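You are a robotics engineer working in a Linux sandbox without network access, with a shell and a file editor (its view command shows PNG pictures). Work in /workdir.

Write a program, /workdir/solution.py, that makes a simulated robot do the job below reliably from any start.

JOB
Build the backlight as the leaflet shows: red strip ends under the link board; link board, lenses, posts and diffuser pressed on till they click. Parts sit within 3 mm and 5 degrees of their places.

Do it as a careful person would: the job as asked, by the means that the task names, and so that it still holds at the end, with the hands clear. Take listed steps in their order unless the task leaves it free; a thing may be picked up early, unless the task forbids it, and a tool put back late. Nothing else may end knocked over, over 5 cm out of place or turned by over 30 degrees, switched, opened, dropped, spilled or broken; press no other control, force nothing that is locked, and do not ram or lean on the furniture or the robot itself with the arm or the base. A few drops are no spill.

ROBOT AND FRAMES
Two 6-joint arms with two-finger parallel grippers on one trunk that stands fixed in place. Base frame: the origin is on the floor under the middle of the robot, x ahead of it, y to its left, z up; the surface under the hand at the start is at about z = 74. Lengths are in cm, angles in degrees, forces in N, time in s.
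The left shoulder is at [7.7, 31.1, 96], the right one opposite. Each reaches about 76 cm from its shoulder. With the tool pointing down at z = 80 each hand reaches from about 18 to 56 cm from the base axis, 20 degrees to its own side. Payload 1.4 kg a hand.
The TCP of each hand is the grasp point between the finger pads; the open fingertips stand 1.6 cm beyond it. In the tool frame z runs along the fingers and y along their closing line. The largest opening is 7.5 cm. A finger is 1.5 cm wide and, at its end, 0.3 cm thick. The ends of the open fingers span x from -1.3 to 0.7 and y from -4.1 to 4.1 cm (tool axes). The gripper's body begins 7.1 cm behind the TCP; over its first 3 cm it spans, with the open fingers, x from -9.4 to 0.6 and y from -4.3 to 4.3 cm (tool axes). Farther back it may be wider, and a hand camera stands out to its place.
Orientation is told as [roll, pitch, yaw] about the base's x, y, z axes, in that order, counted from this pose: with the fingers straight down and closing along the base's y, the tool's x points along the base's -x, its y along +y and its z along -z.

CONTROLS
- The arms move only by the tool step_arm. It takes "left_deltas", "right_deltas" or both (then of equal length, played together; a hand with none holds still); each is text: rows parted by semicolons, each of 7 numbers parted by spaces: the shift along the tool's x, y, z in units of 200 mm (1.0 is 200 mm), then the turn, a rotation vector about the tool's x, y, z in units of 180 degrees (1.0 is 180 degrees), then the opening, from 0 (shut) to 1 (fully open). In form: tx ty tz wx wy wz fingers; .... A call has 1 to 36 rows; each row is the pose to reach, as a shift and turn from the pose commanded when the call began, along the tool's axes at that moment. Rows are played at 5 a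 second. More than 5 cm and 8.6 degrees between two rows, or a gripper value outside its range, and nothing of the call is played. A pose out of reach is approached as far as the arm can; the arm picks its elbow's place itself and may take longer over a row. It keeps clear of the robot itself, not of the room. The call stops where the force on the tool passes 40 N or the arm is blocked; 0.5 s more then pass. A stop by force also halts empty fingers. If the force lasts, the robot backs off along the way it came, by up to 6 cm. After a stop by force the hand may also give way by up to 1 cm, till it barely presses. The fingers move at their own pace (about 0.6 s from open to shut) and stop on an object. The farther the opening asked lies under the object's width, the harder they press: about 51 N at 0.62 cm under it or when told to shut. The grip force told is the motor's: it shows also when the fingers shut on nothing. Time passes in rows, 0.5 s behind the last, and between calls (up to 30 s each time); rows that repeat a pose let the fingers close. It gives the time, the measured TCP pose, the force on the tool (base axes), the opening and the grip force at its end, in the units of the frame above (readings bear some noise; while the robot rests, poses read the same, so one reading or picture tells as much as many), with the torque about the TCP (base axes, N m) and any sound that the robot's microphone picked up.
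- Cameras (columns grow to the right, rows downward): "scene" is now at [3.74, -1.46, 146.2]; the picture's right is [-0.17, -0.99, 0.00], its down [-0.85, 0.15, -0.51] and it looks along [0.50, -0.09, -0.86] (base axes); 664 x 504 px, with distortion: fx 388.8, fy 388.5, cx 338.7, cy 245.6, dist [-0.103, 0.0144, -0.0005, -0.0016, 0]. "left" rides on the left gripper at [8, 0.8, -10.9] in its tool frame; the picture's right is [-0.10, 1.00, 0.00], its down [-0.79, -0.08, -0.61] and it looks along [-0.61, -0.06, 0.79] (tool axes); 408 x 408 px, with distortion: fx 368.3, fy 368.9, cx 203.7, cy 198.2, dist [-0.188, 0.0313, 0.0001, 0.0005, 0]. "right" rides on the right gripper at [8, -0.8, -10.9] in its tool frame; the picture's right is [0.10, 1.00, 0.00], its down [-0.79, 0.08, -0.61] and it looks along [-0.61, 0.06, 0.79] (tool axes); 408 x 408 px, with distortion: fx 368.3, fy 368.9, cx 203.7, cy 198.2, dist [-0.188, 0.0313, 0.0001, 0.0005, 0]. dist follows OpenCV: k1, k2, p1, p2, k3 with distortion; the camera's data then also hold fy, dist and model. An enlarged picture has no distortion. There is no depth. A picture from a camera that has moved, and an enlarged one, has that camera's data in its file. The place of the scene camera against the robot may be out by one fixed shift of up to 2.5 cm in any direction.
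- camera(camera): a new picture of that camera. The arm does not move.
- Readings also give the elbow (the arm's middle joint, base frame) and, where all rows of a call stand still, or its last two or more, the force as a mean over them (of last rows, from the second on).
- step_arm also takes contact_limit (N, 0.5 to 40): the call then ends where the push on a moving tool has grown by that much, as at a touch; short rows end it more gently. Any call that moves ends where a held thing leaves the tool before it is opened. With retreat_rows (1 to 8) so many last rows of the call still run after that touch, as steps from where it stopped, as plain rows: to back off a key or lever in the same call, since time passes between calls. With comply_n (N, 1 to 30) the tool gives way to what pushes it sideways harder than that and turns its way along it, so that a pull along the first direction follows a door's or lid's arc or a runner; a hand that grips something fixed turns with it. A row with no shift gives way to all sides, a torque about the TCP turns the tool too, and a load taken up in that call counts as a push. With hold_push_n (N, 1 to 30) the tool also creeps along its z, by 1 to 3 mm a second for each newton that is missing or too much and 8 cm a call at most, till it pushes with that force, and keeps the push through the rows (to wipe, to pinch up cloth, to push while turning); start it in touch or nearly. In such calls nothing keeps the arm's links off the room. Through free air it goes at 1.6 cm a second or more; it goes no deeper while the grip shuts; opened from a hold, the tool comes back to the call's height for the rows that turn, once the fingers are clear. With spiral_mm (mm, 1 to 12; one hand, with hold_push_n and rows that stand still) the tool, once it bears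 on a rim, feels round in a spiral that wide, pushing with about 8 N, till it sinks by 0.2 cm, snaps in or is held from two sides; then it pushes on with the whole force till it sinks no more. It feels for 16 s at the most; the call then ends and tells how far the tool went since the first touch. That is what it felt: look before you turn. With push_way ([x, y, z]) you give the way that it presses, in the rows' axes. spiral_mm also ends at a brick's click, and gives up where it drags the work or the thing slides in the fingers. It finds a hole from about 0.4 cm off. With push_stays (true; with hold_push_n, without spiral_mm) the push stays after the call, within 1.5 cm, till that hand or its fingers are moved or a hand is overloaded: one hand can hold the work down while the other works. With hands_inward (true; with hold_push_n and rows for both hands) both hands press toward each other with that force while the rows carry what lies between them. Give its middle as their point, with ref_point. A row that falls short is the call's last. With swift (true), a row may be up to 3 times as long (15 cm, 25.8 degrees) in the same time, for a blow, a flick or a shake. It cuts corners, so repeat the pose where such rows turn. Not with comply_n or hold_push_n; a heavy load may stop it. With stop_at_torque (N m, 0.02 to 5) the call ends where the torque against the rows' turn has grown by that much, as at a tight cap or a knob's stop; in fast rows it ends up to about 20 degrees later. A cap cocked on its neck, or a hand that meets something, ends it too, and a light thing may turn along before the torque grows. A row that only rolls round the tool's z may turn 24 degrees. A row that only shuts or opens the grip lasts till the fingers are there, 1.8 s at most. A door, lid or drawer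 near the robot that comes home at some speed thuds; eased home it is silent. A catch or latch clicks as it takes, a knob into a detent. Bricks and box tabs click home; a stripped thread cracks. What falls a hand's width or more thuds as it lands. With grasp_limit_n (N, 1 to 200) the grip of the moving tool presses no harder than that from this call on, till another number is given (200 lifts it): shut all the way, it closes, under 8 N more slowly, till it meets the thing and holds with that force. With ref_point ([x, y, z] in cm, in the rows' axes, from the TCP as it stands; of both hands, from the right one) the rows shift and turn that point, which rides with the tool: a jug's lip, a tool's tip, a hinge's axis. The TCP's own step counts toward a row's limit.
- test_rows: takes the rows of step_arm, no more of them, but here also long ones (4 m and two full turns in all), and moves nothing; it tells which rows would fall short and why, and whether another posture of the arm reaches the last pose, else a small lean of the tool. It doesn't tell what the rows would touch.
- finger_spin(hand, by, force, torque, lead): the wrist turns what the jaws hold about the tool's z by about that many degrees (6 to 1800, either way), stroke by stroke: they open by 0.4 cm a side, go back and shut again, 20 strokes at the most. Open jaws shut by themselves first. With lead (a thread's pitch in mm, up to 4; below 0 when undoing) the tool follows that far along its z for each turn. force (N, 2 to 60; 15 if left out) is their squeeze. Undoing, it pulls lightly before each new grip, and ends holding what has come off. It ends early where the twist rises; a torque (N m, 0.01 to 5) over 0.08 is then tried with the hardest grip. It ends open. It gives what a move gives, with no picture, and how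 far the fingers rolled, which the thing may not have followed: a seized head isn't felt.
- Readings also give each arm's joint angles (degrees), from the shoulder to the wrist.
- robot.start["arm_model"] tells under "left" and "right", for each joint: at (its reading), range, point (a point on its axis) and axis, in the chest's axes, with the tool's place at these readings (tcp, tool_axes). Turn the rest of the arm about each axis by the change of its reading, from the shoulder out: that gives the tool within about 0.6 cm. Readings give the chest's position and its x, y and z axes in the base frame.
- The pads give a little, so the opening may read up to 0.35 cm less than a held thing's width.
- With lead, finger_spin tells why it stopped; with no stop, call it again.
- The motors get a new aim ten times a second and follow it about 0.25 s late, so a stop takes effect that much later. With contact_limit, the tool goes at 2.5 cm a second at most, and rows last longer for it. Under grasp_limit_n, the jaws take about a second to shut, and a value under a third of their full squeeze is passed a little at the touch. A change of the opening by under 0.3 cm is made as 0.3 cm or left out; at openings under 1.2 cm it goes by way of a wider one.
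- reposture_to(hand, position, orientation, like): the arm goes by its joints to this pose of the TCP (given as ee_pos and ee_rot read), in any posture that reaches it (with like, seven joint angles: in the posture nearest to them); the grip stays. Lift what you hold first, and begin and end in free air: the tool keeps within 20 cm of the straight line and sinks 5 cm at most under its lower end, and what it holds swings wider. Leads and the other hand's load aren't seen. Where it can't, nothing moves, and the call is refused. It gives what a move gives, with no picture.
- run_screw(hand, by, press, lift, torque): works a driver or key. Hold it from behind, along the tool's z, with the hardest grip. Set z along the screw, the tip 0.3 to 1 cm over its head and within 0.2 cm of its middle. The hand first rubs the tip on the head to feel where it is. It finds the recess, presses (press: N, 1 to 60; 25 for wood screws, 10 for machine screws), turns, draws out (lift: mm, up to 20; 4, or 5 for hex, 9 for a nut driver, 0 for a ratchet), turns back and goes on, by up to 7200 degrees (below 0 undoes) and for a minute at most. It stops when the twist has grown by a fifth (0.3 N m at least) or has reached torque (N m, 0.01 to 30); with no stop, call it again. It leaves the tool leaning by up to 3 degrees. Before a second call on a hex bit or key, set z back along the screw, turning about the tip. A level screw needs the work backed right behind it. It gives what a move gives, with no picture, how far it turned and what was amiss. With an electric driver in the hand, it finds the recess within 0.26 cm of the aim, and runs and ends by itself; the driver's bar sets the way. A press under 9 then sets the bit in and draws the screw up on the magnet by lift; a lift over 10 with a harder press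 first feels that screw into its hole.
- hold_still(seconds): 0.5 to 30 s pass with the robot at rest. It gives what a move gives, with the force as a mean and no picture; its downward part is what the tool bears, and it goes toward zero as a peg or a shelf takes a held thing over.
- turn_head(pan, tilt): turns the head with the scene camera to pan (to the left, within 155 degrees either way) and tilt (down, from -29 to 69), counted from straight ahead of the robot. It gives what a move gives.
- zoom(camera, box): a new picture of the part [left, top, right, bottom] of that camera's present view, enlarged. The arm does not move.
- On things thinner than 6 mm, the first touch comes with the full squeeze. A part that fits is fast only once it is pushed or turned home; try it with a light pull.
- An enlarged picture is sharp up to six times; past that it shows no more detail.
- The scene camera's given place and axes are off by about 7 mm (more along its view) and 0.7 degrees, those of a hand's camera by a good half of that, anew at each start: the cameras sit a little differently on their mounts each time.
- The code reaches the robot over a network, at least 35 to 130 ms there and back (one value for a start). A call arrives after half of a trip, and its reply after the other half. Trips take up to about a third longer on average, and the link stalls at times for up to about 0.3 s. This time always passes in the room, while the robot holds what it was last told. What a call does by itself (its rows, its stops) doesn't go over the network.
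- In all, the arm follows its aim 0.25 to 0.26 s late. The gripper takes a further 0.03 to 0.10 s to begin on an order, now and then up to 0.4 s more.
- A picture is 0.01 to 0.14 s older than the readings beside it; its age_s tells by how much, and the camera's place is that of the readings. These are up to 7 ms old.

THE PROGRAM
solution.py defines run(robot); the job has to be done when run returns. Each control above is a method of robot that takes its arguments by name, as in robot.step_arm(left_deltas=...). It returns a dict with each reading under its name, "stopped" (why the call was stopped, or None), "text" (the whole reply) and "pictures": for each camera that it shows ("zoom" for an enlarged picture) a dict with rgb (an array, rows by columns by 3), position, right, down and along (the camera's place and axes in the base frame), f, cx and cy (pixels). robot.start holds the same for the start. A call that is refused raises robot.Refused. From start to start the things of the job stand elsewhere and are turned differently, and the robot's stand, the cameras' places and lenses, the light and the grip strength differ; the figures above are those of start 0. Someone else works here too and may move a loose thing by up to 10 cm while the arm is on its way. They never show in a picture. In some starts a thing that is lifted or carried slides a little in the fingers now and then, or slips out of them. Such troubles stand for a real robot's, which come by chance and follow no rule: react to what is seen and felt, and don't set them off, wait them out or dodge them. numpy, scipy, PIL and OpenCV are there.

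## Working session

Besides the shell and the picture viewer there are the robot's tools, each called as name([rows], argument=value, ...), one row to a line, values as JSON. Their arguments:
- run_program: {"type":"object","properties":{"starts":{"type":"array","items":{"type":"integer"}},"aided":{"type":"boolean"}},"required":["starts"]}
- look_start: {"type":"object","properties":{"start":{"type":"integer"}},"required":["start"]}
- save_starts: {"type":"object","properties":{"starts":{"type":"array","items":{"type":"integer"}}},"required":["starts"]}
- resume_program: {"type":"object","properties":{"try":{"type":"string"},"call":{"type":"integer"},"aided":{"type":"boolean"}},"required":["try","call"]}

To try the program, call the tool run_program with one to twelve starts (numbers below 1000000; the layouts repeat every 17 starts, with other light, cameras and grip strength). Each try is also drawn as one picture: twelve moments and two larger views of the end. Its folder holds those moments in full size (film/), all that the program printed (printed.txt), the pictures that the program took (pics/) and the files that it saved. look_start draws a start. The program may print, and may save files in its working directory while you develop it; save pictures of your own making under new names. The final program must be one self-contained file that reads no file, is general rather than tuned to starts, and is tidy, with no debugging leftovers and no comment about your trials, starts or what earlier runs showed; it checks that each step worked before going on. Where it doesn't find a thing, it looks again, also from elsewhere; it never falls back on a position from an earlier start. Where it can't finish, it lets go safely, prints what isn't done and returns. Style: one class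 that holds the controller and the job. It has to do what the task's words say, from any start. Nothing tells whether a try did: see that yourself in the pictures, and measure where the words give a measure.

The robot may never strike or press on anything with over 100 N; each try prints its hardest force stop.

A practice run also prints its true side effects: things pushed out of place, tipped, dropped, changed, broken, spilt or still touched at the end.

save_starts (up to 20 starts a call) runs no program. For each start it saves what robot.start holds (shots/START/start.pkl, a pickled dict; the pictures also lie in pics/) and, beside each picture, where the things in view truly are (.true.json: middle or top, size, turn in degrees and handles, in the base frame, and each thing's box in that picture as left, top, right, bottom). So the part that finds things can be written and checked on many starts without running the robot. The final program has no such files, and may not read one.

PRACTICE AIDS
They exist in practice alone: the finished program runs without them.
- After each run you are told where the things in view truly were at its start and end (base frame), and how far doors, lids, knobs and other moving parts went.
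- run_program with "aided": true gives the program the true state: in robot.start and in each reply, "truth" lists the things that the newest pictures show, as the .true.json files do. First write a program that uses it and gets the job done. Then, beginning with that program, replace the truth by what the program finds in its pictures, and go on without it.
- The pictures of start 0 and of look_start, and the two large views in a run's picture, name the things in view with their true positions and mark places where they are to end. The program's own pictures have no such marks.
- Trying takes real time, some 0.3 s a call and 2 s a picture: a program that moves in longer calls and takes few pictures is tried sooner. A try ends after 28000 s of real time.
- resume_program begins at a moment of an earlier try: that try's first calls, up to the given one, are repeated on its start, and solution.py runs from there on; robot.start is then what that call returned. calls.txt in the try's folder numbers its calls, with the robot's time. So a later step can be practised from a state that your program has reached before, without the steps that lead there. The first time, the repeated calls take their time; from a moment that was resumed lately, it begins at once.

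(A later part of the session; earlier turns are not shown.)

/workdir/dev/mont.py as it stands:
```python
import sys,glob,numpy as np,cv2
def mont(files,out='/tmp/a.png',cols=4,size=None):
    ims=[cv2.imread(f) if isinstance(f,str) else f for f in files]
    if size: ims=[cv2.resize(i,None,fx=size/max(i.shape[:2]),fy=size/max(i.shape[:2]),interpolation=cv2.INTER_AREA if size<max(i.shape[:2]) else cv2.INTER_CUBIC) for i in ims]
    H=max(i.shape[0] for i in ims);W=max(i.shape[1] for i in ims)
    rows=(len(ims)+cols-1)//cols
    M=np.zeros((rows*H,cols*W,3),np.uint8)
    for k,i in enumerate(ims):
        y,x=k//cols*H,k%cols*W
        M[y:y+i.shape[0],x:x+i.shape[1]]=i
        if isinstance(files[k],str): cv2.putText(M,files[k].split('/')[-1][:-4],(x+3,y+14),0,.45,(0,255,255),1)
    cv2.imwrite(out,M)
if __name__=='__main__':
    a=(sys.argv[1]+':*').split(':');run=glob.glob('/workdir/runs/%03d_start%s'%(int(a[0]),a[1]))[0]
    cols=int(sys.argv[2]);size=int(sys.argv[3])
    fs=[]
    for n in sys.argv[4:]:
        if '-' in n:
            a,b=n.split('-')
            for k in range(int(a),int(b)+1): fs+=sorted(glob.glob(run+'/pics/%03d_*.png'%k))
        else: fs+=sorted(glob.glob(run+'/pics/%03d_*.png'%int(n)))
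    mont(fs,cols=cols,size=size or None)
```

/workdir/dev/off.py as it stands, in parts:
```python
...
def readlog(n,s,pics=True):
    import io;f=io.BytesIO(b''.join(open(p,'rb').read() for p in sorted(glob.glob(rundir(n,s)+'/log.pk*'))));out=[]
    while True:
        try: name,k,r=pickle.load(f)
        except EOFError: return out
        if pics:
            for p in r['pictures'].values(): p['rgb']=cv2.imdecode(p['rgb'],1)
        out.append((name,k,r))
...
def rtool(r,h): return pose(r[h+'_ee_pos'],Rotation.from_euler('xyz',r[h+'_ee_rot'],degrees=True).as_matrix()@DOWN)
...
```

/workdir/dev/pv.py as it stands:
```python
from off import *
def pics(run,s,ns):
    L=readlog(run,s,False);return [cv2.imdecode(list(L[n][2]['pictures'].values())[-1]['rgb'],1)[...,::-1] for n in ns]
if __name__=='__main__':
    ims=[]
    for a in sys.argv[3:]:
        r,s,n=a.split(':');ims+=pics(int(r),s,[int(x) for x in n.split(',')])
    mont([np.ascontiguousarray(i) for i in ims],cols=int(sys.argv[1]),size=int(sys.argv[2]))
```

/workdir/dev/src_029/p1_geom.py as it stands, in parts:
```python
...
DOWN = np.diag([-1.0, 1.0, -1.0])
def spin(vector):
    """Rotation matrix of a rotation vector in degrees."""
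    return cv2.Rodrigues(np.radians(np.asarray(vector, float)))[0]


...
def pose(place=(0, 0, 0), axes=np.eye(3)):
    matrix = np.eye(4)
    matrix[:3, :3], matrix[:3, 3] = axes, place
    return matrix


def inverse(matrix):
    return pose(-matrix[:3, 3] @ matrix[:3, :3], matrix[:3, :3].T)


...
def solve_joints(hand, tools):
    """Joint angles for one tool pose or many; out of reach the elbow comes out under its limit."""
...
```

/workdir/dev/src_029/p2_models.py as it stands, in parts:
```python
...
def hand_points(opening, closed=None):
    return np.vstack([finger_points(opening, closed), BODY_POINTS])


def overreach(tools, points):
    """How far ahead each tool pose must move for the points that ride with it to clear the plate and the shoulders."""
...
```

```bash
cd /workdir; sed -n 275,428p src/p3_base.py
```

```text
        arm.errors[-1] *= kept
        self.covariance[slots, :] *= kept[:, None]
        self.covariance[:, slots] *= kept
        self.covariance[slots, slots] += (1 - kept ** 2) * JOINT_ERROR_SPREAD[-1] ** 2

    def play(self, arm, path):
        """Plays joint aims, one to a row."""
        for first in range(0, len(path), 36):
            rows, back = path[first:first + 36], inverse(forward(arm.hand, arm.aim))
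            steps = [back @ forward(arm.hand, joints) for joints in rows]
            numbers = [(*step[:3, 3] / 20, *spin_of(step) / 180, arm.opening / FULL_OPENING) for step in steps]
            text = ";".join(" ".join(f"{number:.6f}" for number in row) for row in numbers)
            reply = self.call("step_arm", **{arm.hand + "_deltas": text})
            joints = solve_joints(arm.hand, self.read_tool(arm.hand))
            if len(rows) > 1:
                self.track(arm, joints - rows[-1] + rows[-2])
            self.track(arm, joints)
            arm.aim = rows[-1]
            if reply["stopped"]:    # both arms then aim at where they are
                for each in self.arms.values():
                    each.aim, each.aim_known = each.joints, False
                raise RuntimeError(f"the {arm.hand} arm stopped: {reply['stopped']}")
            short = re.search(r"out of reach[^\n]*?rows? (\d+)", reply["text"])
            if short:    # that row was the last one played
                arm.aim, arm.aim_known = rows[int(short[1]) - 1], False
                raise RuntimeError(f"a pose is out of the {arm.hand} arm's reach")

    def rows_along(self, arm, corners, pace=1.0):
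        """Rows along a line of joint aims, easing in and out."""
        corners = np.array([arm.aim, *corners])
        tools = [forward(arm.hand, joints) for joints in corners]
        lengths = [max(norm(b[:3, 3] - a[:3, 3]) / 4.2, norm(spin_of(inverse(a) @ b)) / 7.4, abs(step).max() / 9, 1e-6)
                   for a, b, step in zip(tools, tools[1:], np.diff(corners, axis=0))]
        along = np.r_[0, np.cumsum(lengths)] / pace
        count = int(np.ceil(along[-1] + min(2, 3 * along[-1])))
        speeds = np.minimum(1, 0.35 * np.minimum(np.arange(count) + 1, count - np.arange(count)))
        while speeds.sum() < along[-1] and count > 1:
            speeds = np.insert(speeds, len(speeds) // 2, 1)
        marks = np.cumsum(speeds) / speeds.sum() * along[-1]
        return list(np.array([np.interp(marks, along, column) for column in corners.T]).T)

    def reach(self, arm, goal, via=(), pace=1.0, free=True):
        """Brings the joint readings to a goal, aiming past it by what each joint trails."""
        before, last_leg = arm.joints, goal - (via[-1] if len(via) else arm.joints)
        way = (last_leg > 0).astype(int)
        ahead = arm.trail[way, range(6)]
        aim = np.where(abs(last_leg) > 0.04, goal + np.sign(last_leg) * ahead, goal if len(via) else arm.aim)
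        rows = self.rows_along(arm, np.clip([*via, aim], JOINT_LOW + 0.3, JOINT_HIGH - 0.3), pace)
        self.play(arm, rows + rows[-1:])
        if free and (abs(arm.aim - arm.joints).max() > 4 or goal[2] < 38):    # a nearly stretched arm comes to rest late
            self.play(arm, rows[-1:] * 14)
        if free and not len(via):
            slid = (arm.joints - before) * np.sign(last_leg) > 0.08
            surplus = np.clip((arm.aim - arm.joints) * np.sign(last_leg), -0.3, TRAIL[0] + 0.7) - ahead
            arm.trail[way, range(6)] += np.where(slid, 0.3 * surplus, 0.6 * np.maximum(surplus, 0) * (abs(last_leg) > 0.04))

    def glide(self, arm, tool, pace=0.6, free=True):
        """A straight move of the tool to a true pose; a free one gives way to the robot's plate."""
        start, points = self.where(arm), self.bulk(arm)
        twist = twist_to(tool, start)
        tools = np.array([nudged(start, twist * part) for part in np.linspace(0, 1, 13)])
        if free and overreach(tools[1:], points).max() > 0.3:
            tools = skirting(tools, points)
        else:
            tools = tools[::12 // min(int(norm(twist[:3]) / 3) + 1, 4)]
        *via, goal = (self.motor_joints(arm, step) for step in tools[1:])
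        self.reach(arm, goal, via, pace, free)

    def bulk(self, arm):
        """Points round a hand and what it holds, in the tool's frame."""
        if not arm.grasp:
            return hand_points(arm.opening)
        thing = arm.grasp.thing
        return np.vstack([hand_points(arm.grasp.width), carry(thing.local, SHAPES[thing.kind].points)])

    def travel(self, arm, tool):
        """Up, across and down to a true pose, round the robot's plate and the tall things."""
        self.regain_aim(arm)
        points = self.bulk(arm)
        tool = shifted(tool, overreach(tool, points) * X)
        start, goal = self.true_joints(arm, np.array([self.where(arm), tool]))
        count = int(abs(goal - start).max() / 6) + 1
        step = twist_to(tool, self.where(arm))
        if norm(step * (1, 1, 0, 0.2, 0.2, 0.2)) < 2:
            return self.glide(arm, tool) if norm(step) > 0.01 else None
        tools = self.footing(arm) @ [forward(arm.hand, joints) for joints in np.linspace(start, goal, count + 1)]
        tools[:, 2, 3] = np.linspace(tools[0, 2, 3], tools[-1, 2, 3], count + 1)
        lifts = np.maximum(CRUISE - carry_each(tools, points)[..., 2].min(axis=1), 0)
        tools[:, 2, 3] += lifts
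        ways, bends = unit((CLEAR_SPOT - tools[:, :3, 3]) * (1, 0.5, 0)), np.zeros(count + 1)
        for _ in range(14):
            bends[1:-1] += (clearance(self.ground, shifted(tools, ways * bends[:, None]), points) < 0)[1:-1]
        bends[1:-1] = np.max([bends[1:-1] + 1.5 * (bends[1:-1] > 0), bends[:-2] - 1, bends[2:] - 1], axis=0)
        via = [self.motor_joints(arm, step) for step in skirting(shifted(tools, ways * bends[:, None]), points, 2)]
        return self.reach(arm, self.motor_joints(arm, tool), via[int(lifts[0] < 0.3):len(via) - int(lifts[-1] < 0.3)])

    def park(self, arm):
        """Takes a hand out of the way of the other one and of the scene camera."""
        now, goal = self.where(arm), PARKED[arm.hand]
        if arm.grasp:
            turn = heading(ASIDE[arm.hand] - shoulder(arm.hand)) - SIDE[arm.hand] * arm.joints[0]
            goal = pose(ASIDE[arm.hand], spin(turn * Z) @ now[:3, :3])
        if norm(goal[:3, 3] - now[:3, 3]) > 4:
            self.travel(arm, goal)

    def park_both(self):
        for arm in self.arms.values():
            self.park(arm)

    def go(self, arm, tool):
        """Travels to a true pose, with the other hand out of the way."""
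        for other in self.arms.values():
            if other is not arm:
                self.park(other)
        self.travel(arm, tool)

    def regain_aim(self, arm):
        """After a stop the robot's own aim is unknown; a move by joints, in free air, sets it anew."""
        if not arm.aim_known:
            joints = np.clip(arm.joints, JOINT_LOW + 2, JOINT_HIGH - 2)
            tool = shifted(forward(arm.hand, joints), 0.5 * Z)
            turn = Rotation.from_matrix(tool[:3, :3] @ DOWN).as_euler("xyz", degrees=True)
            self.call("reposture_to", hand=arm.hand, position=tool[:3, 3].tolist(), orientation=turn.tolist(),
                      like=list(self.reply[arm.hand + "_joint angles"]))
            arm.aim, arm.aim_known = solve_joints(arm.hand, tool), True
            self.track(arm, solve_joints(arm.hand, self.read_tool(arm.hand)))

    def grip(self, arm, opening, rows=4):
        arm.opening = float(np.clip(opening, 0, FULL_OPENING))
        self.play(arm, [arm.aim] * rows)
        return self.reply[arm.hand + "_width"]

    def levers(self, arm, point):
        points, axes, _ = linkage(arm.hand, arm.joints + self.joint_errors(arm, arm.joints))
        return twist_columns(axes, carry(self.footing(arm), points), point)

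    def trim(self, arm, point, miss, drop=0.0):
        """Takes out a small level miss of a point by the wrist alone, while the shoulder may lower it."""
        levers = self.levers(arm, point)
        rows = levers[[0, 1, 5], 3:] * [[1], [1], [0.1]]
        change = np.linalg.solve(rows.T @ rows + 1e-4 * np.eye(3), rows.T @ (miss[0], miss[1], 0.1 * miss[5]))
        self.reach(arm, arm.joints + np.r_[0, -drop / levers[2, 1], 0, change], pace=0.4 if drop else 1, free=not drop)

    def lowered(self, arm, where, drop):
        """Where a pose that rides with the hand gets to when the shoulder alone lowers it."""
        lever = self.levers(arm, where[:3, 3])[:, 1]
        return nudged(where, -drop * lever / lever[2])

    def loaded(self, arm, force):
        return bends(arm.hand, arm.joints + self.joint_errors(arm, arm.joints), force)

    def push(self, arm, force, rows=3):
        path = self.rows_along(arm, [arm.joints + self.loaded(arm, force)], 0.5)
        self.play(arm, path + path[-1:] * rows)
```

```bash
cd /workdir/dev; export PYTHONPATH=$PYTHONPATH:.; cat w4.py; cat off.py | head -40; python w4.py 29 80 96 130 left
```

```text
from off import *
run_,s=int(sys.argv[1]),int(sys.argv[2]);a,b=int(sys.argv[3]),int(sys.argv[4]);h=sys.argv[5]
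L=readlog(run_,s,pics=False)
for i in range(a,b+1):
    n,k,r=L[i]
    if h+'_ee_pos' not in r: print(i,n);continue
    rows=len(k.get(h+'_deltas','').split(';')) if n=='step_arm' else 0
    print(i,n,rows,r['time_s'],r[h+'_ee_pos'],'F',r[h+'_ft_force'],'J',np.round(solve_joints(h,rtool(r,h)),1),r.get('stopped') and r['stopped'][:40])
import os,glob,sys
os.environ['OFFLINE']='1';os.environ['OPENBLAS_NUM_THREADS']='1'
_f='/tmp/all_%d.py'%os.getuid();_s=''.join(open(f).read() for f in sorted(glob.glob('/workdir/src/p[0-9]*.py'))+['/workdir/dev/devlib.py']);open(_f,'w').write(_s);exec(compile(_s,_f,'exec'))
from mont import mont
def rundir(n,s): return glob.glob('/workdir/runs/%03d_start%s'%(n,s))[0]
def readlog(n,s,pics=True):
    import io;f=io.BytesIO(b''.join(open(p,'rb').read() for p in sorted(glob.glob(rundir(n,s)+'/log.pk*'))));out=[]
    while True:
        try: name,k,r=pickle.load(f)
        except EOFError: return out
        if pics:
            for p in r['pictures'].values(): p['rgb']=cv2.imdecode(p['rgb'],1)
        out.append((name,k,r))
def truth(r):
    T=r.get('truth',[]);return T['things'] if isinstance(T,dict) else T
def rtool(r,h): return pose(r[h+'_ee_pos'],Rotation.from_euler('xyz',r[h+'_ee_rot'],degrees=True).as_matrix()@DOWN)
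def draw(pic,fits,k=2):
    im=cv2.resize(np.clip(pic.rgb,0,255).astype(np.uint8)[...,::-1],None,fx=k,fy=k,interpolation=cv2.INTER_CUBIC)
    for f in fits:
        if f is None: continue
        for (u,v),g in zip(f.line.pixels,f.found):
            cv2.circle(im,(int((u+.5)*k*16-8),int((v+.5)*k*16-8)),12,(0,255,0) if g>.5 else (0,0,255),-1,cv2.LINE_AA,4)
    return im
96 zoom
97 zoom
98 step_arm 17 163.8 [61.94, 16.23, 82.6] F [-2.9, 0.0, -0.2] J [ 13.2  70.3  30.   57.8  79.8 -32.8] None
99 step_arm 14 167.2 [62.18, 16.17, 82.91] F [-2.9, 1.4, -0.3] J [ 13.2  70.3  29.4  57.8  79.8 -32.8] None
100 camera
101 step_arm 5 169.1 [61.95, 15.84, 78.09] F [-3.3, 0.4, -0.3] J [ 13.6  73.6  33.5  52.   79.6 -33.5] None
102 step_arm 14 172.6 [62.06, 15.79, 78.08] F [-2.1, 0.9, -0.1] J [ 13.6  74.4  31.9  52.8  79.6 -33.5] None
103 zoom
104 step_arm 3 174.1 [61.87, 16.05, 77.34] F [-1.7, 0.8, -0.7] J [ 13.3  75.7  30.9  53.5  79.4 -33.2] None
105 step_arm 14 177.5 [61.9, 15.99, 77.37] F [-2.0, 1.1, -0.2] J [ 13.4  75.7  30.7  53.6  79.3 -33.2] None
106 zoom
107 step_arm 3 179.1 [62.22, 15.94, 76.43] F [0.7, 0.5, -0.1] J [ 13.3  77.3  29.7  52.6  79.1 -33.6] None
108 step_arm 4 180.7 [62.37, 15.91, 77.02] F [-3.1, 0.9, -0.1] J [ 13.2  76.2  30.8  52.   78.9 -33.5] None
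109 step_arm 6 182.6 [58.66, 16.7, 76.83] F [-17.9, 3.8, -1.0] J [ 13.3  76.9  28.6  62.7  78.9 -33.5] None
110 step_arm 14 186.6 [58.77, 16.63, 76.44] F [3.2, -1.1, 1.8] J [ 13.3  78.3  26.6  63.3  78.8 -33.5] None
111 zoom
112 step_arm 14 190.4 [44.09, 9.49, 80.67] F [0.9, -1.1, 0.0] J [28.3 38.4 92.9 33.2 95.5 21.4] None
113 step_arm 14 193.9 [43.88, 9.59, 80.49] F [2.2, -1.0, -1.4] J [28.3 38.4 93.4 33.  95.5 21.4] None
114 camera
115 step_arm 5 196.3 [43.59, 9.5, 78.3] F [-0.1, 0.3, 2.7] J [28.7 39.8 96.9 27.2 95.8 21.3] None
116 step_arm 14 199.8 [43.59, 9.5, 78.3] F [-1.5, 0.4, 4.0] J [28.8 39.7 97.  27.1 95.9 21.3] None
117 zoom
118 step_arm 3 201.6 [43.64, 9.59, 78.23] F [-2.8, 0.8, 7.2] J [28.6 39.9 96.8 27.3 95.8 21.1] None
119 step_arm 14 205.1 [43.65, 9.59, 78.23] F [-2.4, 1.1, 6.7] J [28.6 39.9 96.7 27.3 95.8 21.1] None
120 zoom
121 step_arm 5 207.4 [41.73, 10.64, 78.59] F [-0.4, 0.5, -0.8] J [28.7 39.6 95.9 33.9 95.9 20.9] None
122 step_arm 14 210.8 [41.74, 10.65, 78.59] F [-0.3, -0.7, -0.3] J [28.6 39.7 95.9 33.9 95.9 20.9] None
123 step_arm 6 212.7 [41.93, 10.53, 78.1] F [-1.9, 0.2, 10.7] J [28.6 40.2 96.3 32.4 95.7 20.9] None
124 step_arm 14 216.1 [41.93, 10.53, 78.1] F [-2.9, 0.4, 11.2] J [28.6 40.2 96.3 32.4 95.7 20.9] None
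125 zoom
126 step_arm 6 218.7 [40.55, 11.23, 78.49] F [0.4, -1.0, -0.8] J [28.6 39.8 95.9 36.9 95.5 20.7] None
127 step_arm 7 220.7 [41.73, 10.79, 78.11] F [-3.8, 1.9, 8.9] J [28.3 40.3 96.  33.5 95.6 21. ] None
128 step_arm 14 224.2 [41.74, 10.79, 78.1] F [-3.0, 0.4, 9.3] J [28.3 40.3 96.  33.5 95.6 21. ] None
129 zoom
130 step_arm 6 226.6 [40.53, 11.29, 78.58] F [0.7, -1.5, -0.8] J [28.4 40.1 95.2 37.9 95.5 21.4] None
```

```bash
cd /workdir/dev; export PYTHONPATH=$PYTHONPATH:.; cat > /tmp/t1.py <<'E'
from off import *
L=readlog(29,80,pics=False)
h='left'
aim=rtool(L[0][2],h)
for i,(n,k,r) in enumerate(L[:135]):
    if n=='step_arm' and h+'_deltas' in k:
        rows=[np.array(list(map(float,x.split()))) for x in k[h+'_deltas'].split(';')]
        T=[aim@pose(x[:3]*20,spin(x[3:6]*180)) for x in rows]
        aim=T[-1]
        if i>96:
            print(i,len(rows),'aim',aim[:3,3].round(2),solve_joints(h,aim).round(1),'read',r[h+'_joint angles'],r[h+'_ft_force'])
            if i in(108,109,110):
                for t in T[:6]: print('     ',t[:3,3].round(2),solve_joints(h,t).round(1))
                print(r['text'][:300])
    if n=='reposture_to': print(i,'reposture')
E
python /tmp/t1.py; python pv.py 4 400 29:80:106,111,114,120
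```

```text
98 17 aim [61.98 16.03 82.14] [ 13.4  71.2  29.3  57.9  79.5 -33.4] read [13.3, 70.3, 0.0, 30.0, 57.9, 79.8, -32.8] [-2.9, 0.0, -0.2]
99 14 aim [61.98 16.03 82.14] [ 13.4  71.2  29.3  57.9  79.5 -33.4] read [13.3, 70.3, 0.0, 29.3, 57.9, 79.8, -32.8] [-2.9, 1.4, -0.3]
101 5 aim [61.86 15.57 77.65] [ 13.8  74.7  32.2  52.6  79.2 -33.8] read [13.6, 73.7, 0.0, 33.2, 52.2, 79.6, -33.5] [-3.3, 0.4, -0.3]
102 14 aim [61.86 15.57 77.65] [ 13.8  74.7  32.2  52.6  79.2 -33.8] read [13.6, 74.2, 0.0, 32.4, 52.5, 79.6, -33.5] [-2.1, 0.9, -0.1]
104 3 aim [61.76 15.88 76.99] [ 13.4  76.1  30.6  53.5  79.  -33.1] read [13.3, 75.6, 0.0, 30.9, 53.5, 79.3, -33.2] [-1.7, 0.8, -0.7]
105 14 aim [61.76 15.88 76.99] [ 13.4  76.1  30.6  53.5  79.  -33.1] read [13.4, 75.7, 0.0, 30.8, 53.5, 79.3, -33.2] [-2.0, 1.1, -0.2]
107 3 aim [62.24 16.03 76.53] [ 13.1  77.   30.2  52.4  78.9 -33.8] read [13.3, 77.1, 0.0, 30.2, 52.3, 79.1, -33.5] [0.7, 0.5, -0.1]
108 4 aim [62.24 16.03 76.53] [ 13.1  77.   30.2  52.4  78.9 -33.8] read [13.3, 76.2, 0.0, 30.7, 52.1, 78.9, -33.5] [-3.1, 0.9, -0.1]
      [62.24 16.03 76.53] [ 13.1  77.   30.2  52.4  78.9 -33.8]
      [62.24 16.03 76.53] [ 13.1  77.   30.2  52.4  78.9 -33.8]
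      [62.24 16.03 76.53] [ 13.1  77.   30.2  52.4  78.9 -33.8]
      [62.24 16.03 76.53] [ 13.1  77.   30.2  52.4  78.9 -33.8]
time_s: 180.7
left_ee_pos: [62.37, 15.91, 77.02]
left_ee_rot: [3.1, -23.5, -49.5]
left_ft_force: [-3.1, 0.9, -0.1]
left_mean force: [-1.21, 0.17, 0.36]
left_moment: [-0.01, -0.02, 0.01]
left_width: 1.52
left_gripper_force: 54.6
left_joint angles: [13.3, 76.2, 0.0, 30.7, 52.1, 78.9, -33.5]
left_elbow
109 6 aim [61.35 16.13 79.95] [ 13.3  79.3  17.3  65.2  78.9 -33.5] read [13.3, 77.3, 0.0, 27.8, 63.1, 78.9, -33.5] [-17.9, 3.8, -1.0]
      [62.3  15.99 77.25] [ 13.2  76.8  28.9  53.7  78.9 -33.7]
      [62.37 15.92 78.71] [ 13.2  76.5  26.2  56.4  78.9 -33.6]
      [62.   15.98 79.57] [ 13.3  77.5  22.   60.6  78.9 -33.5]
      [61.57 16.08 79.82] [ 13.3  78.7  18.9  63.6  78.9 -33.5]
      [61.35 16.13 79.95] [ 13.3  79.3  17.3  65.2  78.9 -33.5]
      [61.35 16.13 79.95] [ 13.3  79.3  17.3  65.2  78.9 -33.5]
time_s: 182.6
left_ee_pos: [58.66, 16.7, 76.83]
left_ee_rot: [-2.6, -16.0, -47.6]
left_ft_force: [-17.9, 3.8, -1.0]
left_moment: [-0.04, -0.11, 0.0]
left_width: 1.52
left_gripper_force: 54.9
left_joint angles: [13.3, 77.3, 0.0, 27.8, 63.1, 78.9, -33.5]
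left_elbow: [33.01, 23.59, 101.78]
right_ee_pos
110 14 aim [61.35 16.13 79.95] [ 13.3  79.3  17.3  65.2  78.9 -33.5] read [13.3, 78.1, 0.0, 27.1, 63.0, 78.8, -33.5] [3.2, -1.1, 1.8]
      [61.35 16.13 79.95] [ 13.3  79.3  17.3  65.2  78.9 -33.5]
      [61.35 16.13 79.95] [ 13.3  79.3  17.3  65.2  78.9 -33.5]
      [61.35 16.13 79.95] [ 13.3  79.3  17.3  65.2  78.9 -33.5]
      [61.35 16.13 79.95] [ 13.3  79.3  17.3  65.2  78.9 -33.5]
      [61.35 16.13 79.95] [ 13.3  79.3  17.3  65.2  78.9 -33.5]
      [61.35 16.13 79.95] [ 13.3  79.3  17.3  65.2  78.9 -33.5]
time_s: 186.6
left_ee_pos: [58.77, 16.63, 76.44]
left_ee_rot: [-2.7, -16.0, -47.6]
left_ft_force: [3.2, -1.1, 1.8]
left_mean force: [2.88, -0.69, 1.27]
left_moment: [-0.07, -0.06, 0.0]
left_width: 1.52
left_gripper_force: 55.2
left_joint angles: [13.3, 78.1, 0.0, 27.1, 63.0, 78.8, -33.5]
left_elbow:
112 14 aim [46.43  9.06 82.77] [28.2 35.4 94.1 27.8 97.6 20.8] read [28.3, 38.4, 0.0, 93.0, 33.1, 95.5, 21.5] [0.9, -1.1, 0.0]
113 14 aim [46.43  9.06 82.77] [28.2 35.4 94.1 27.8 97.6 20.8] read [28.3, 38.4, 0.0, 93.3, 33.1, 95.5, 21.5] [2.2, -1.0, -1.4]
115 5 aim [46.07  9.   79.02] [28.6 39.4 96.6 22.  97.7 20.2] read [28.7, 39.7, 0.0, 97.0, 27.1, 95.8, 21.3] [-0.1, 0.3, 2.7]
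116 14 aim [46.07  9.   79.02] [28.6 39.4 96.6 22.  97.7 20.2] read [28.7, 39.7, 0.0, 97.0, 27.1, 95.9, 21.3] [-1.5, 0.4, 4.0]
118 3 aim [46.56  9.01 78.5 ] [28.3 40.6 96.  21.2 97.9 20.1] read [28.6, 39.9, 0.0, 96.8, 27.3, 95.9, 21.2] [-2.8, 0.8, 7.2]
119 14 aim [46.56  9.01 78.5 ] [28.3 40.6 96.  21.2 97.9 20.1] read [28.6, 39.9, 0.0, 96.8, 27.3, 95.9, 21.2] [-2.4, 1.1, 6.7]
121 5 aim [44.42 10.17 80.27] [28.3 37.7 95.5 29.7 97.9 20.1] read [28.7, 39.6, 0.0, 95.9, 34.0, 95.9, 20.9] [-0.4, 0.5, -0.8]
122 14 aim [44.42 10.17 80.27] [28.3 37.7 95.5 29.7 97.9 20.1] read [28.6, 39.7, 0.0, 95.9, 34.0, 95.9, 20.9] [-0.3, -0.7, -0.3]
123 6 aim [46.49  9.26 78.32] [28.2 40.8 96.1 21.2 98.1 19.9] read [28.6, 40.2, 0.0, 96.4, 32.3, 95.7, 20.8] [-1.9, 0.2, 10.7]
124 14 aim [46.49  9.26 78.32] [28.2 40.8 96.1 21.2 98.1 19.9] read [28.6, 40.1, 0.0, 96.4, 32.3, 95.7, 20.8] [-2.9, 0.4, 11.2]
126 6 aim [42.88 11.2  80.25] [28.2 37.7 95.1 34.6 98.1 19.9] read [28.6, 39.9, 0.0, 95.7, 37.1, 95.5, 20.7] [0.4, -1.0, -0.8]
127 7 aim [46.91  9.06 78.62] [28.  41.  94.9 21.9 97.9 20.8] read [28.3, 40.3, 0.0, 96.0, 33.5, 95.6, 21.0] [-3.8, 1.9, 8.9]
128 14 aim [46.91  9.06 78.62] [28.  41.  94.9 21.9 97.9 20.8] read [28.3, 40.3, 0.0, 96.0, 33.5, 95.6, 21.0] [-3.0, 0.4, 9.3]
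130 6 aim [42.78 11.26 80.38] [28.  37.7 94.7 35.6 97.9 20.8] read [28.4, 40.1, 0.0, 95.3, 37.8, 95.4, 21.3] [0.7, -1.5, -0.8]
131 7 aim [47.11  9.27 78.64] [27.8 41.4 94.2 22.5 98.  19.8] read [28.4, 40.6, 0.0, 95.3, 35.0, 95.5, 21.1] [-5.7, 2.0, 9.7]
132 14 aim [47.11  9.27 78.64] [27.8 41.4 94.2 22.5 98.  19.8] read [28.4, 40.6, 0.0, 95.3, 35.0, 95.5, 21.1] [-4.7, 2.1, 8.8]
134 6 aim [42.66 11.61 80.5 ] [27.8 37.9 94.  37.  98.  19.8] read [28.3, 40.4, 0.0, 94.3, 39.8, 95.3, 20.6] [-0.4, -2.2, -1.2]
```

```bash
cd /workdir/dev; export PYTHONPATH=$PYTHONPATH:.; cat > /tmp/t1.py <<'E'
from off import *
L=readlog(29,80,pics=False)
for i in (109,110):
    r=L[i][2]
    print(i,[ (k,v) for k,v in r.items() if k not in('pictures','truth','text') and not k.startswith(('left_','right_'))])
    print([l for l in r['text'].split('\n') if not l.startswith(('left_','right_','chest','head','time'))])
L=readlog(29,73,pics=False)
for i in range(56,66):
    n,k,r=L[i]
    print(i,n,r.get('left_ee_pos'),r.get('left_ee_rot'),r.get('left_joint angles'),[l[:400] for l in r['text'].split('\n') if not l.startswith(('left_','right_','chest','head','time'))])
E
python /tmp/t1.py; grep -n "JOINT_LOW\b.*=\|JOINT_HIGH.*=" ../src/p1_geom.py; grep -n "def joint_margin" -A8 ../src/*.py; grep -n "def strain" -A16 ../src/*.py; grep -n "def overreach" -A32 ../src/*.py
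```

```text
109 [('stopped', None), ('time_s', 182.6), ("left joints allow a turn about the tool's z of", [80.0, 0.0]), ('chest position', [-0.01, -0.0, 96.0]), ('chest axes', [[1.0, 0.0, 0.0], [0.0, 1.0, 0.0], [0.0, 0.0, 1.0]]), ('head pan, tilt', [-3.2, 58.0])]
["left joints allow a turn about the tool's z of: [80.0, 0.0]"]
110 [('stopped', None), ('time_s', 186.6), ("left joints allow a turn about the tool's z of", [80.0, -10.0]), ('chest position', [-0.01, -0.0, 96.0]), ('chest axes', [[1.0, 0.0, 0.0], [0.0, 1.0, 0.0], [0.0, 0.0, 1.0]]), ('head pan, tilt', [-3.2, 58.0])]
["left joints allow a turn about the tool's z of: [80.0, -10.0]"]
56 camera None None None ['taken']
57 step_arm [20.31, 29.64, 81.87] [1.6, 11.4, 3.8] [0.9, 7.4, 0.0, 140.8, 43.3, 90.7, 4.6] ["left hand out of reach, approached as far as the arm can: row 16 (row 16: the arm would meet the robot's body; short by 0.6 cm and 1.0 degrees)", "left joints allow a turn about the tool's z of: [110.0, -100.0]"]
58 step_arm [20.17, 29.63, 81.86] [1.6, 11.4, 3.9] [0.8, 7.1, 0.0, 141.1, 43.3, 90.7, 4.6] ["left joints allow a turn about the tool's z of: [110.0, -100.0]"]
59 step_arm [20.16, 29.64, 81.86] [1.6, 11.4, 3.9] [0.8, 7.1, 0.0, 141.1, 43.3, 90.7, 4.6] ["right joints allow a turn about the tool's z of: [130.0, -120.0]"]
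60 reposture_to [19.79, 29.59, 82.16] [1.6, 12.2, 3.8] [0.9, 6.7, 0.0, 141.1, 44.5, 90.6, 4.6] []
61 step_arm [19.83, 29.61, 82.19] [1.6, 12.1, 3.8] [0.8, 6.6, 0.0, 141.1, 44.5, 90.6, 4.6] ["left hand out of reach, approached as far as the arm can: row 1 (row 1: the arm would meet the robot's body; short by 0.5 cm and 1.0 degrees)", "left joints allow a turn about the tool's z of: [120.0, -110.0]"]
62 step_arm [19.84, 29.61, 82.21] [1.6, 12.1, 3.8] [0.8, 6.6, 0.0, 141.0, 44.6, 90.6, 4.6] ["left joints allow a turn about the tool's z of: [110.0, -100.0]"]
63 step_arm [19.85, 29.63, 82.18] [1.6, 12.1, 3.9] [0.8, 6.6, 0.0, 141.0, 44.6, 90.6, 4.6] ["right joints allow a turn about the tool's z of: [130.0, -120.0]"]
64 step_arm [19.89, 29.63, 82.2] [1.6, 12.1, 3.9] [0.8, 6.6, 0.0, 140.9, 44.6, 90.6, 4.6] ["left joints allow a turn about the tool's z of: [100.0, -100.0]"]
65 step_arm [19.9, 29.63, 82.2] [1.6, 12.0, 3.9] [0.8, 6.6, 0.0, 140.9, 44.6, 90.6, 4.6] ["right joints allow a turn about the tool's z of: [130.0, -120.0]"]
94:JOINT_LOW = np.array([-148, -88, 17, -88, 2, -118.0])
95:JOINT_HIGH = np.array([173, 118, 175, 88, 178, 118.0])
145:    return np.minimum(joints - JOINT_LOW, JOINT_HIGH - joints).min(axis=-1)
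../src/p1_geom.py:144:def joint_margin(joints):
../src/p1_geom.py-145-    return np.minimum(joints - JOINT_LOW, JOINT_HIGH - joints).min(axis=-1)
../src/p1_geom.py-146-
../src/p1_geom.py-147-
../src/p1_geom.py-148-def weight_torques(hand, joints):
../src/p1_geom.py-149-    """Rough torque of the arm's own weight about each joint, in N m."""
../src/p1_geom.py-150-    points, axes, tool = linkage(hand, joints)
../src/p1_geom.py-151-    middles = [*(points[1:4] + points[2:5]) / 2, tool[:3, 3] - 11 * tool[:3, 2]]
../src/p1_geom.py-152-    torques = np.zeros(6)
../src/p2_models.py:349:def strain(hand, joints, tools):
../src/p2_models.py-350-    """A cost for each posture: infinite out of reach, high near a joint's limit or at a steep lean."""
../src/p2_models.py-351-    margin = joint_margin(joints)
../src/p2_models.py-352-    cost = (np.degrees(np.arccos(np.clip(-tools[..., 2, 2], -1, 1))) / 22) ** 2 + (joints[..., 5] / 90) ** 2
../src/p2_models.py-353-    cost += 12 / np.maximum(margin + 1, 0.1) + (np.maximum(joints[..., 0] - 50, 0) / 12) ** 2
../src/p2_models.py-354-    cost += (np.maximum(58 - joints[..., 2], 0) / 18) ** 2    # a stretched arm is hard to set finely
../src/p2_models.py-355-    cost += (np.maximum(joints[..., 2] - 148, 0) / 3) ** 2    # a folded one comes near itself
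../src/p2_models.py-356-    return np.where((margin > 1.5) & (joints[..., 0] < 75) & (SIDE[hand] * tools[..., 1, 3] < 24), cost, np.inf)
../src/p2_models.py:233:def overreach(tools, points):
../src/p2_models.py-234-    """How far ahead each tool pose must move for the points that ride with it to clear the plate and the shoulders."""
../src/p2_models.py-235-    x, y, z = np.moveaxis(carry_each(tools, points), -1, 0)
../src/p2_models.py-236-    rear = points[:, 2] < -9    # these lie well outside the camera and the wrist
../src/p2_models.py-237-    spare, headroom = np.where(rear, -0.2, 0.9), np.where(rear, -1.5, 1.2)
../src/p2_models.py-238-    plate = (abs(y) < PLATE_SIDE + 1) & (z > PLATE_UNDERSIDE) & (z < PLATE_TOP + headroom)
../src/p2_models.py-239-    shoulders = 6 + np.sqrt(np.maximum((6.3 + spare) ** 2 - (abs(y) - 30) ** 2, 0))
../src/p2_models.py-240-    return np.maximum(np.where(plate, PLATE_FRONT + spare, shoulders * (z < 100)) - x, 0).max(axis=-1)
../src/p2_models.py-241-
../src/p2_models.py-242-
../src/p2_models.py-243-def skirting(tools, points, margin=0.0):
../src/p2_models.py-244-    """A row of tool poses, moved ahead round the plate; the ends no farther than they must."""
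../src/p2_models.py-245-    shifts, wide = overreach(tools, points), overreach(shifted(tools, -margin * X), points)
../src/p2_models.py-246-    shifts[1:-1] = np.max([wide[:-2], wide[1:-1], wide[2:]], axis=0)
../src/p2_models.py-247-    return shifted(tools, shifts[:, None] * X)
../src/p2_models.py-248-
../src/p2_models.py-249-
../src/p2_models.py-250-def cramp(hand, tool, force):
../src/p2_models.py-251-    """A cost for pressing down in a pose, high where the soft arm must aim into the plate, past a limit or far off."""
../src/p2_models.py-252-    joints = solve_joints(hand, tool)
../src/p2_models.py-253-    bent = bends(hand, joints, force)
../src/p2_models.py-254-    aims = joints + np.outer((0.5, 1), bent)
../src/p2_models.py-255-    short = overreach(np.array([forward(hand, aim) for aim in aims]), hand_points(2.5)).max()
../src/p2_models.py-256-    return min(20 * short, 12 + 3 * short) + 3 * max(-joint_margin(aims).min(), 0) + 2 * max(abs(bent).max() - 13, 0)
../src/p2_models.py-257-
../src/p2_models.py-258-
../src/p2_models.py-259-def leaning_pad(lean):
../src/p2_models.py-260-    """A tool that closes along y and leans about it, with the lowest part of its pads at the origin."""
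../src/p2_models.py-261-    axes = spin(-lean * Y) @ DOWN
../src/p2_models.py-262-    mix = np.stack(np.meshgrid(np.linspace(0, 1, 41), np.linspace(0, 1, 41)), -1).reshape(-1, 2, 1)
../src/p2_models.py-263-    flat = ((PAD[0] + mix[:, 0] * (PAD[1] - PAD[0])) * (1 - mix[:, 1])
../src/p2_models.py-264-            + (PAD[3] + mix[:, 0] * (PAD[2] - PAD[3])) * mix[:, 1])
../src/p2_models.py-265-    spots = np.insert(flat, 1, 0, axis=1) @ axes.T
```

View /tmp/a.png

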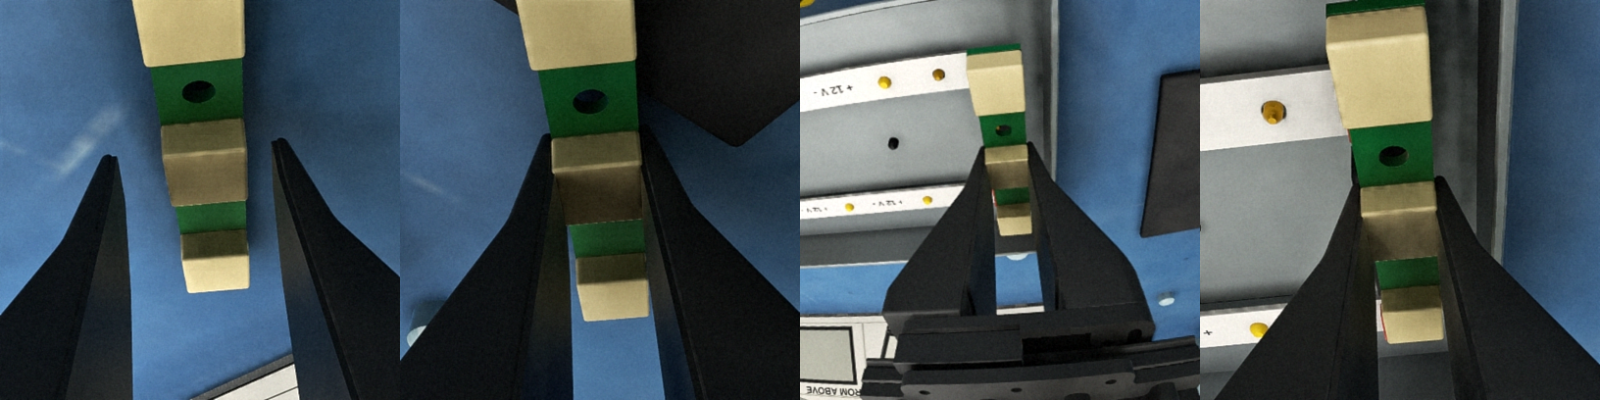

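```bash
cd /workdir/dev; export PYTHONPATH=$PYTHONPATH:.; cat > /tmp/t1.py <<'E'
from off import *
L=readlog(29,80,pics=False)
h='left'
aim=rtool(L[0][2],h);A={}
for i,(n,k,r) in enumerate(L[:135]):
    if n=='step_arm' and h+'_deltas' in k:
        rows=[np.array(list(map(float,x.split()))) for x in k[h+'_deltas'].split(';')]
        aim=[aim@pose(x[:3]*20,spin(x[3:6]*180)) for x in rows][-1];A[i]=aim
for j in (112,113,122):
    C=rtool(L[j][2],h)@inverse(A[j])@A[109]
    print(j,C[:3,3].round(2),solve_joints(h,C).round(1))
print(L[0][2]['arm_model']['left'] if 'arm_model' in L[0][2] else None)
E
python /tmp/t1.py
cat > /tmp/t2.py <<'E'
from off import *
import sys
for run_ in (26,27,29):
  for d in sorted(glob.glob('/workdir/runs/%03d_start*'%run_)):
    s=d.split('start')[-1]
    L=readlog(run_,s,pics=False)
    out=[]
    for h in ('left','right'):
        aim=rtool(L[0][2],h);known=True
        for i,(n,k,r) in enumerate(L):
            if n=='reposture_to' and k['hand']==h:
                aim=pose(k['position'],Rotation.from_euler('xyz',k['orientation'],degrees=True).as_matrix()@DOWN);known=True
            if n=='step_arm' and h+'_deltas' in k:
                rows=[np.array(list(map(float,x.split()))) for x in k[h+'_deltas'].split(';')]
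                aim=[aim@pose(x[:3]*20,spin(x[3:6]*180)) for x in rows][-1]
                if r['stopped'] or 'out of reach' in r['text']: known=False
                ja=solve_joints(h,aim);jr=np.delete(r[h+'_joint angles'],2)
                if known and ja[2]<27: out.append((i,len(rows),round(ja[2],1),jr[2],round(r[h+'_ft_force'][2])))
            elif n=='step_arm' and r['stopped']: known=False
    if out: print(run_,s,' '.join('%d/%d:%.0f>%.0f'%o[:4] for o in out)[:700])
E
python /tmp/t2.py
```

```text
112 [58.56 16.62 76.14] [ 13.3  81.4  20.8  67.   78.6 -33.5]
113 [58.33 16.71 75.9 ] [ 13.3  80.   24.4  65.2  78.7 -33.6]
122 [58.52 16.65 76.42] [ 13.3  77.6  28.1  62.9  78.6 -33.4]
{'at': [14.21, 10.53, 0.0, 98.14, 70.79, 89.71, 14.16], 'range': [[-148.0, 173.0], [-88.0, 118.0], [0.0, 0.0], [2.0, 175.0], [-88.0, 88.0], [2.0, 178.0], [-118.0, 118.0]], 'point': [[6.0, 30.0, -4.09], [7.94, 29.51, 0.0], [7.94, 29.51, 0.0], [12.62, 28.32, 25.96], [36.98, 22.15, 23.8], [40.88, 21.17, 16.44], [37.07, 22.11, 12.87]], 'axis': [[0.0, 0.0, -1.0], [0.2456, 0.9694, 0.0], [0.0, 0.0, 0.0], [0.2456, 0.9694, 0.0], [0.2456, 0.9694, 0.0], [0.9693, -0.2455, 0.0095], [-0.008, 0.0073, 0.9999]], 'slides': [False, False, False, False, False, False, False], 'tcp': [32.78, 22.02, -0.27], 'tool_axes': [[-1.0, 0.001, -0.008], [0.001, 1.0, -0.0073], [0.008, -0.0073, -0.9999]]}Traceback (most recent call last):
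  File "/tmp/t2.py", line 9, in <module>
    aim=rtool(L[0][2],h);known=True
              ~^^^
IndexError: list index out of range
```

```bash
cd /workdir/dev; export PYTHONPATH=$PYTHONPATH:.; sed -i 's/^    out=\[\]/    out=[]\n    if not L: continue/' /tmp/t2.py; python /tmp/t2.py; df -h /workdir | tail -1; sed -n 88,147p ../src/p1_geom.py
```

```text
26 42 223/3:27>29 225/4:27>26 226/6:17>18
26 46 100/7:19>26
27 48 272/9:17>21 273/10:17>21 275/4:17>19 59/30:26>30 60/10:26>30 69/7:26>28
27 51 153/18:24>24 155/4:24>24 164/18:24>22 166/4:24>27 175/17:26>27 177/4:26>29
27 53 108/5:22>20 110/5:17>18 111/5:22>23 113/6:17>23 114/10:17>24 116/3:20>19 117/5:17>19 119/4:17>24 120/10:17>24 121/4:17>18 123/4:17>23 124/10:17>23 125/4:17>18 126/5:17>24 127/10:17>24 517/19:23>25
27 55 95/20:26>27 104/5:26>24
27 61 342/21:26>28
27 63 96/5:23>25 98/3:22>29
29 80 109/6:17>28 110/14:17>27
29 82 351/14:24>24 352/14:24>24 357/5:24>24 358/14:24>25 360/4:24>24 362/9:26>26 366/6:17>20 367/14:17>20
/dev/vda        252G  7.2G   74G   9% /
    return np.hstack([np.radians(np.cross(axes, point - origin)), axes]).T


# ---------------------------------------------------------------- the arms

SIDE = {"left": -1, "right": 1}
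JOINT_LOW = np.array([-148, -88, 17, -88, 2, -118.0])
JOINT_HIGH = np.array([173, 118, 175, 88, 178, 118.0])
STIFFNESS = np.array([1.3, 1.25, 1.5, 0.2, 0.2, 0.2])      # N m per degree
TRAIL = np.array([[0.16, 0.95, 0.33, 0.35, 0.37, 0.33], [0.18, 0.73, 0.3, 0.28, 0.37, 0.3]])    # of a joint, either way
UPPER_ARM, FOREARM, WRIST, HAND = 26.4, np.array([24.5, 0, 6]), 7.4, np.array([-4.4, 0, -16.63])


def shoulder(hand):
    return np.array([6.0, -30.0 * SIDE[hand], 96.0])


def linkage(hand, joints):
    """A point on each joint's axis, the axes, and the tool's pose."""
    side = SIDE[hand]
    base = spin(side * joints[0] * Z)
    upper = base @ spin(joints[1] * Y)
    fore = upper @ spin((joints[2] - 90) * Y)
    wrist = fore @ spin((joints[3] - 90) * Y)
    tool = wrist @ spin(side * (90 - joints[4]) * X) @ spin(-side * joints[5] * Z)
    points = np.cumsum([shoulder(hand), 2 * base[:, 0], UPPER_ARM * upper[:, 2], fore @ FOREARM,
                        -WRIST * wrist[:, 2], np.zeros(3)], axis=0)
    axes = np.array([side * Z, base[:, 1], base[:, 1], base[:, 1], -side * wrist[:, 0], -side * tool[:, 2]])
    return points, axes, pose(points[-1] + tool @ HAND, tool @ DOWN)


def forward(hand, joints):
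    return linkage(hand, joints)[2]


def solve_joints(hand, tools):
    """Joint angles for one tool pose or many; out of reach the elbow comes out under its limit."""
    side = SIDE[hand]
    axes = tools[..., :3, :3] @ DOWN
    x, y, z = np.moveaxis(tools[..., :3, 3] - axes @ HAND - shoulder(hand), -1, 0)
    azimuth = np.arctan2(y, x)
    cos, sin = np.cos(azimuth)[..., None], np.sin(azimuth)[..., None]
    ahead = cos * axes[..., 0, :] + sin * axes[..., 1, :]
    across = cos * axes[..., 1, :] - sin * axes[..., 0, :]
    pitch = np.arctan2(ahead[..., 2], axes[..., 2, 2])
    lean = -np.arcsin(np.clip(across[..., 2], -1, 1))
    roll = np.arctan2(across[..., 0], across[..., 1])
    out, up = np.hypot(x, y) - 2 + WRIST * np.sin(pitch), z + WRIST * np.cos(pitch)
    fore = norm(FOREARM)
    bend = np.arccos(np.clip((out ** 2 + up ** 2 - UPPER_ARM ** 2 - fore ** 2) / (2 * UPPER_ARM * fore), -1, 1))
    second = np.arctan2(out, up) - np.arctan2(fore * np.sin(bend), UPPER_ARM + fore * np.cos(bend))
    third = bend + np.arctan2(FOREARM[2], FOREARM[0])
    return np.degrees(np.stack([side * azimuth, second, third, pitch + np.pi - second - third,
                                np.pi / 2 - side * lean, -side * roll], axis=-1))


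def joint_margin(joints):
    return np.minimum(joints - JOINT_LOW, JOINT_HIGH - joints).min(axis=-1)
```

```bash
cd /workdir/dev; export PYTHONPATH=$PYTHONPATH:.; sed -n 205,247p ../src/p2_models.py; cat xplate.py; cat xpre.py; cat > /tmp/t1.py <<'E'
from off import *
L=readlog(29,73,pics=False)
h='left'
aim=rtool(L[0][2],h)
for i,(n,k,r) in enumerate(L[:62]):
    if n=='step_arm' and h+'_deltas' in k:
        rows=[np.array(list(map(float,x.split()))) for x in k[h+'_deltas'].split(';')]
        T=[aim@pose(x[:3]*20,spin(x[3:6]*180)) for x in rows]
        aim=T[-1]
        if i==57:
            for j,t in enumerate(T): print(j+1,t[:3,3].round(2),solve_joints(h,t).round(1),overreach(t[None],hand_points(2.5)), rows[j][6]*7.5)
E
python /tmp/t1.py
```

```text
def finger_points(opening, closed=None):
    """Points round both fingers, with room to spare that grows away from their tips."""
    points = []
    for step, back in enumerate(np.arange(0, 8.8, 0.3)):
        spare, whole_ring = 0.1 * back, step < 3 or step % 4 == 0
        outer = opening / 2 + np.interp(back, (0, 2.4, 8.7), (0.35, 0.85, 3.0)) + spare
        points += [(x, side * y, FINGER_TIP - back) for side in (1, -1)
                   for x in np.linspace(0.67 + spare, -0.5 - 0.8 * back - spare, 2 + 2 * whole_ring)
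                   for y in np.linspace((closed or opening) / 2 + 0.15, outer, 2 + whole_ring)]
    return np.array(points)


def face_points(xs, ys, z):
    """Points on a rectangle; along its rim they lie so close that no thin wall gets between them."""
    columns, rows = (enumerate(np.linspace(a, b, int((b - a) / 0.45) + 2)) for a, b in (xs, ys))
    return [(x, y, z) for (i, x), (j, y) in itertools.product(columns, rows) if x in xs or y in ys or i % 4 == j % 4 == 0]


BODY_POINTS = np.array([*face_points((-10, 1.2), (-5, 5), -6.6), *face_points((2, 9.8), (-2.8, 2.8), -9.2),
                        *itertools.product((2, 6, 9.8), np.linspace(-2.8, 2.8, 5), (-12.8,)),
                        *itertools.product((-10, -4, 1.2), (-6.4, 0, 6.4), (-10, -13, -16, -19, -22))])
SIGHT_LINE = np.linspace((0.7, 0, 1), (8, 0, -10.9), 45)    # from the fingertips to the hand's camera


def hand_points(opening, closed=None):
    return np.vstack([finger_points(opening, closed), BODY_POINTS])


def overreach(tools, points):
    """How far ahead each tool pose must move for the points that ride with it to clear the plate and the shoulders."""
    x, y, z = np.moveaxis(carry_each(tools, points), -1, 0)
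    rear = points[:, 2] < -9    # these lie well outside the camera and the wrist
    spare, headroom = np.where(rear, -0.2, 0.9), np.where(rear, -1.5, 1.2)
    plate = (abs(y) < PLATE_SIDE + 1) & (z > PLATE_UNDERSIDE) & (z < PLATE_TOP + headroom)
    shoulders = 6 + np.sqrt(np.maximum((6.3 + spare) ** 2 - (abs(y) - 30) ** 2, 0))
    return np.maximum(np.where(plate, PLATE_FRONT + spare, shoulders * (z < 100)) - x, 0).max(axis=-1)


def skirting(tools, points, margin=0.0):
    """A row of tool poses, moved ahead round the plate; the ends no farther than they must."""
    shifts, wide = overreach(tools, points), overreach(shifted(tools, -margin * X), points)
    shifts[1:-1] = np.max([wide[:-2], wide[1:-1], wide[2:]], axis=0)
    return shifted(tools, shifts[:, None] * X)

def run(robot):
    import re
    d=Backlight(robot);out=[]
    for hand,ys in (('left',(12,30)),('right',(5,-12))):
        T0=d.read_tool(hand)
        for y in ys:
          for lean,side in ((0,0),(25,0),(-20,0),(40,0),(0,20),(0,-20)):
            for yaw in (0,60,-60,100,-100):
              for z in ((75.5,79,82,86,90) if (y==12 or side==0 and lean in(0,25)) else ()):
                h=heading(np.array([20,y,0])-shoulder(hand))
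                axes=spin(h*Z)@spin(-lean*Y)@spin(side*X)@spin(yaw*Z)@DOWN
                xs=np.linspace(33,15.5,36)
                Ts=np.array([pose((x,y,z),axes) for x in xs])
                ok=joint_margin(solve_joints(hand,Ts))>.5
                if ok.sum()<20: continue
                Ts=Ts[ok]
                steps=[inverse(T0)@T for T in Ts]
                text=";".join(" ".join("%.6f"%v for v in (*s[:3,3]/20,*spin_of(s)/180,.35)) for s in steps)
                try: r=robot.test_rows(**{hand+'_deltas':text})
                except robot.Refused as e: r={'text':'REFUSED '+str(e)}
                out.append((hand,y,lean,side,yaw,z,Ts,r['text']))
    pickle.dump(out,open('probe.pk','wb'));print(len(out),out[0][-1][:600])
Dev.prefill=10;Dev.limit=900
def fill(s,seat):
    s.log('==== SEAT',sum(x.thing is not None for x in s.seats),seat.kind);Backlight.fill(s,seat)
    raise TimeUp()
Dev.fill=fill
1 [42.34 -5.69 82.  ] [ 45.   64.   42.2  66.   81.7 -40.7] [0.] 2.6799975000000003
2 [42.81 -3.35 81.99] [ 42.7  61.1  47.9  64.2  82.2 -38.3] [0.] 2.6799975000000003
3 [43.14  0.04 81.97] [ 39.4  57.   55.8  61.8  82.9 -35. ] [0.] 2.6799975000000003
4 [43.06  3.47 81.95] [ 36.1  53.   63.5  59.6  83.5 -31.6] [0.] 2.6799975000000003
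5 [42.56  6.87 81.92] [ 32.8  49.   71.2  57.5  84.2 -28.2] [0.] 2.6799975000000003
6 [41.66 10.2  81.88] [ 29.5  45.   78.7  55.4  84.8 -24.8] [0.] 2.6799975000000003
7 [40.35 13.41 81.84] [ 26.2  41.   86.2  53.4  85.5 -21.5] [0.] 2.6799975000000003
8 [38.67 16.47 81.81] [ 22.9  37.   93.6  51.5  86.1 -18.1] [0.] 2.6799975000000003
9 [36.62 19.31 81.79] [ 19.6  32.9 100.9  49.7  86.8 -14.7] [0.] 2.6799975000000003
10 [34.25 21.9  81.77] [ 16.2  28.7 108.2  48.1  87.5 -11.3] [0.] 2.6799975000000003
11 [31.56 24.21 81.76] [ 12.9  24.4 115.5  46.6  88.1  -7.9] [0.] 2.6799975000000003
12 [28.61 26.19 81.74] [  9.5  20.  122.8  45.2  88.8  -4.4] [0.] 2.6799975000000003
13 [25.43 27.82 81.71] [  6.2  15.4 130.   44.1  89.5  -1. ] [0.] 2.6799975000000003
14 [23.55 29.05 81.76] [  2.7  13.2 133.6  44.2  90.2   2.3] [0.] 2.6799975000000003
15 [21.   29.63 81.91] [  1.    8.1 139.5  43.5  90.7   4.3] [0.] 2.6799975000000003
16 [19.7  29.86 81.92] [  0.1   5.6 142.4  43.1  91.    5.3] [0.32] 2.6799975000000003
17 [19.7  29.86 81.92] [  0.1   5.6 142.4  43.1  91.    5.3] [0.32] 2.6799975000000003
```

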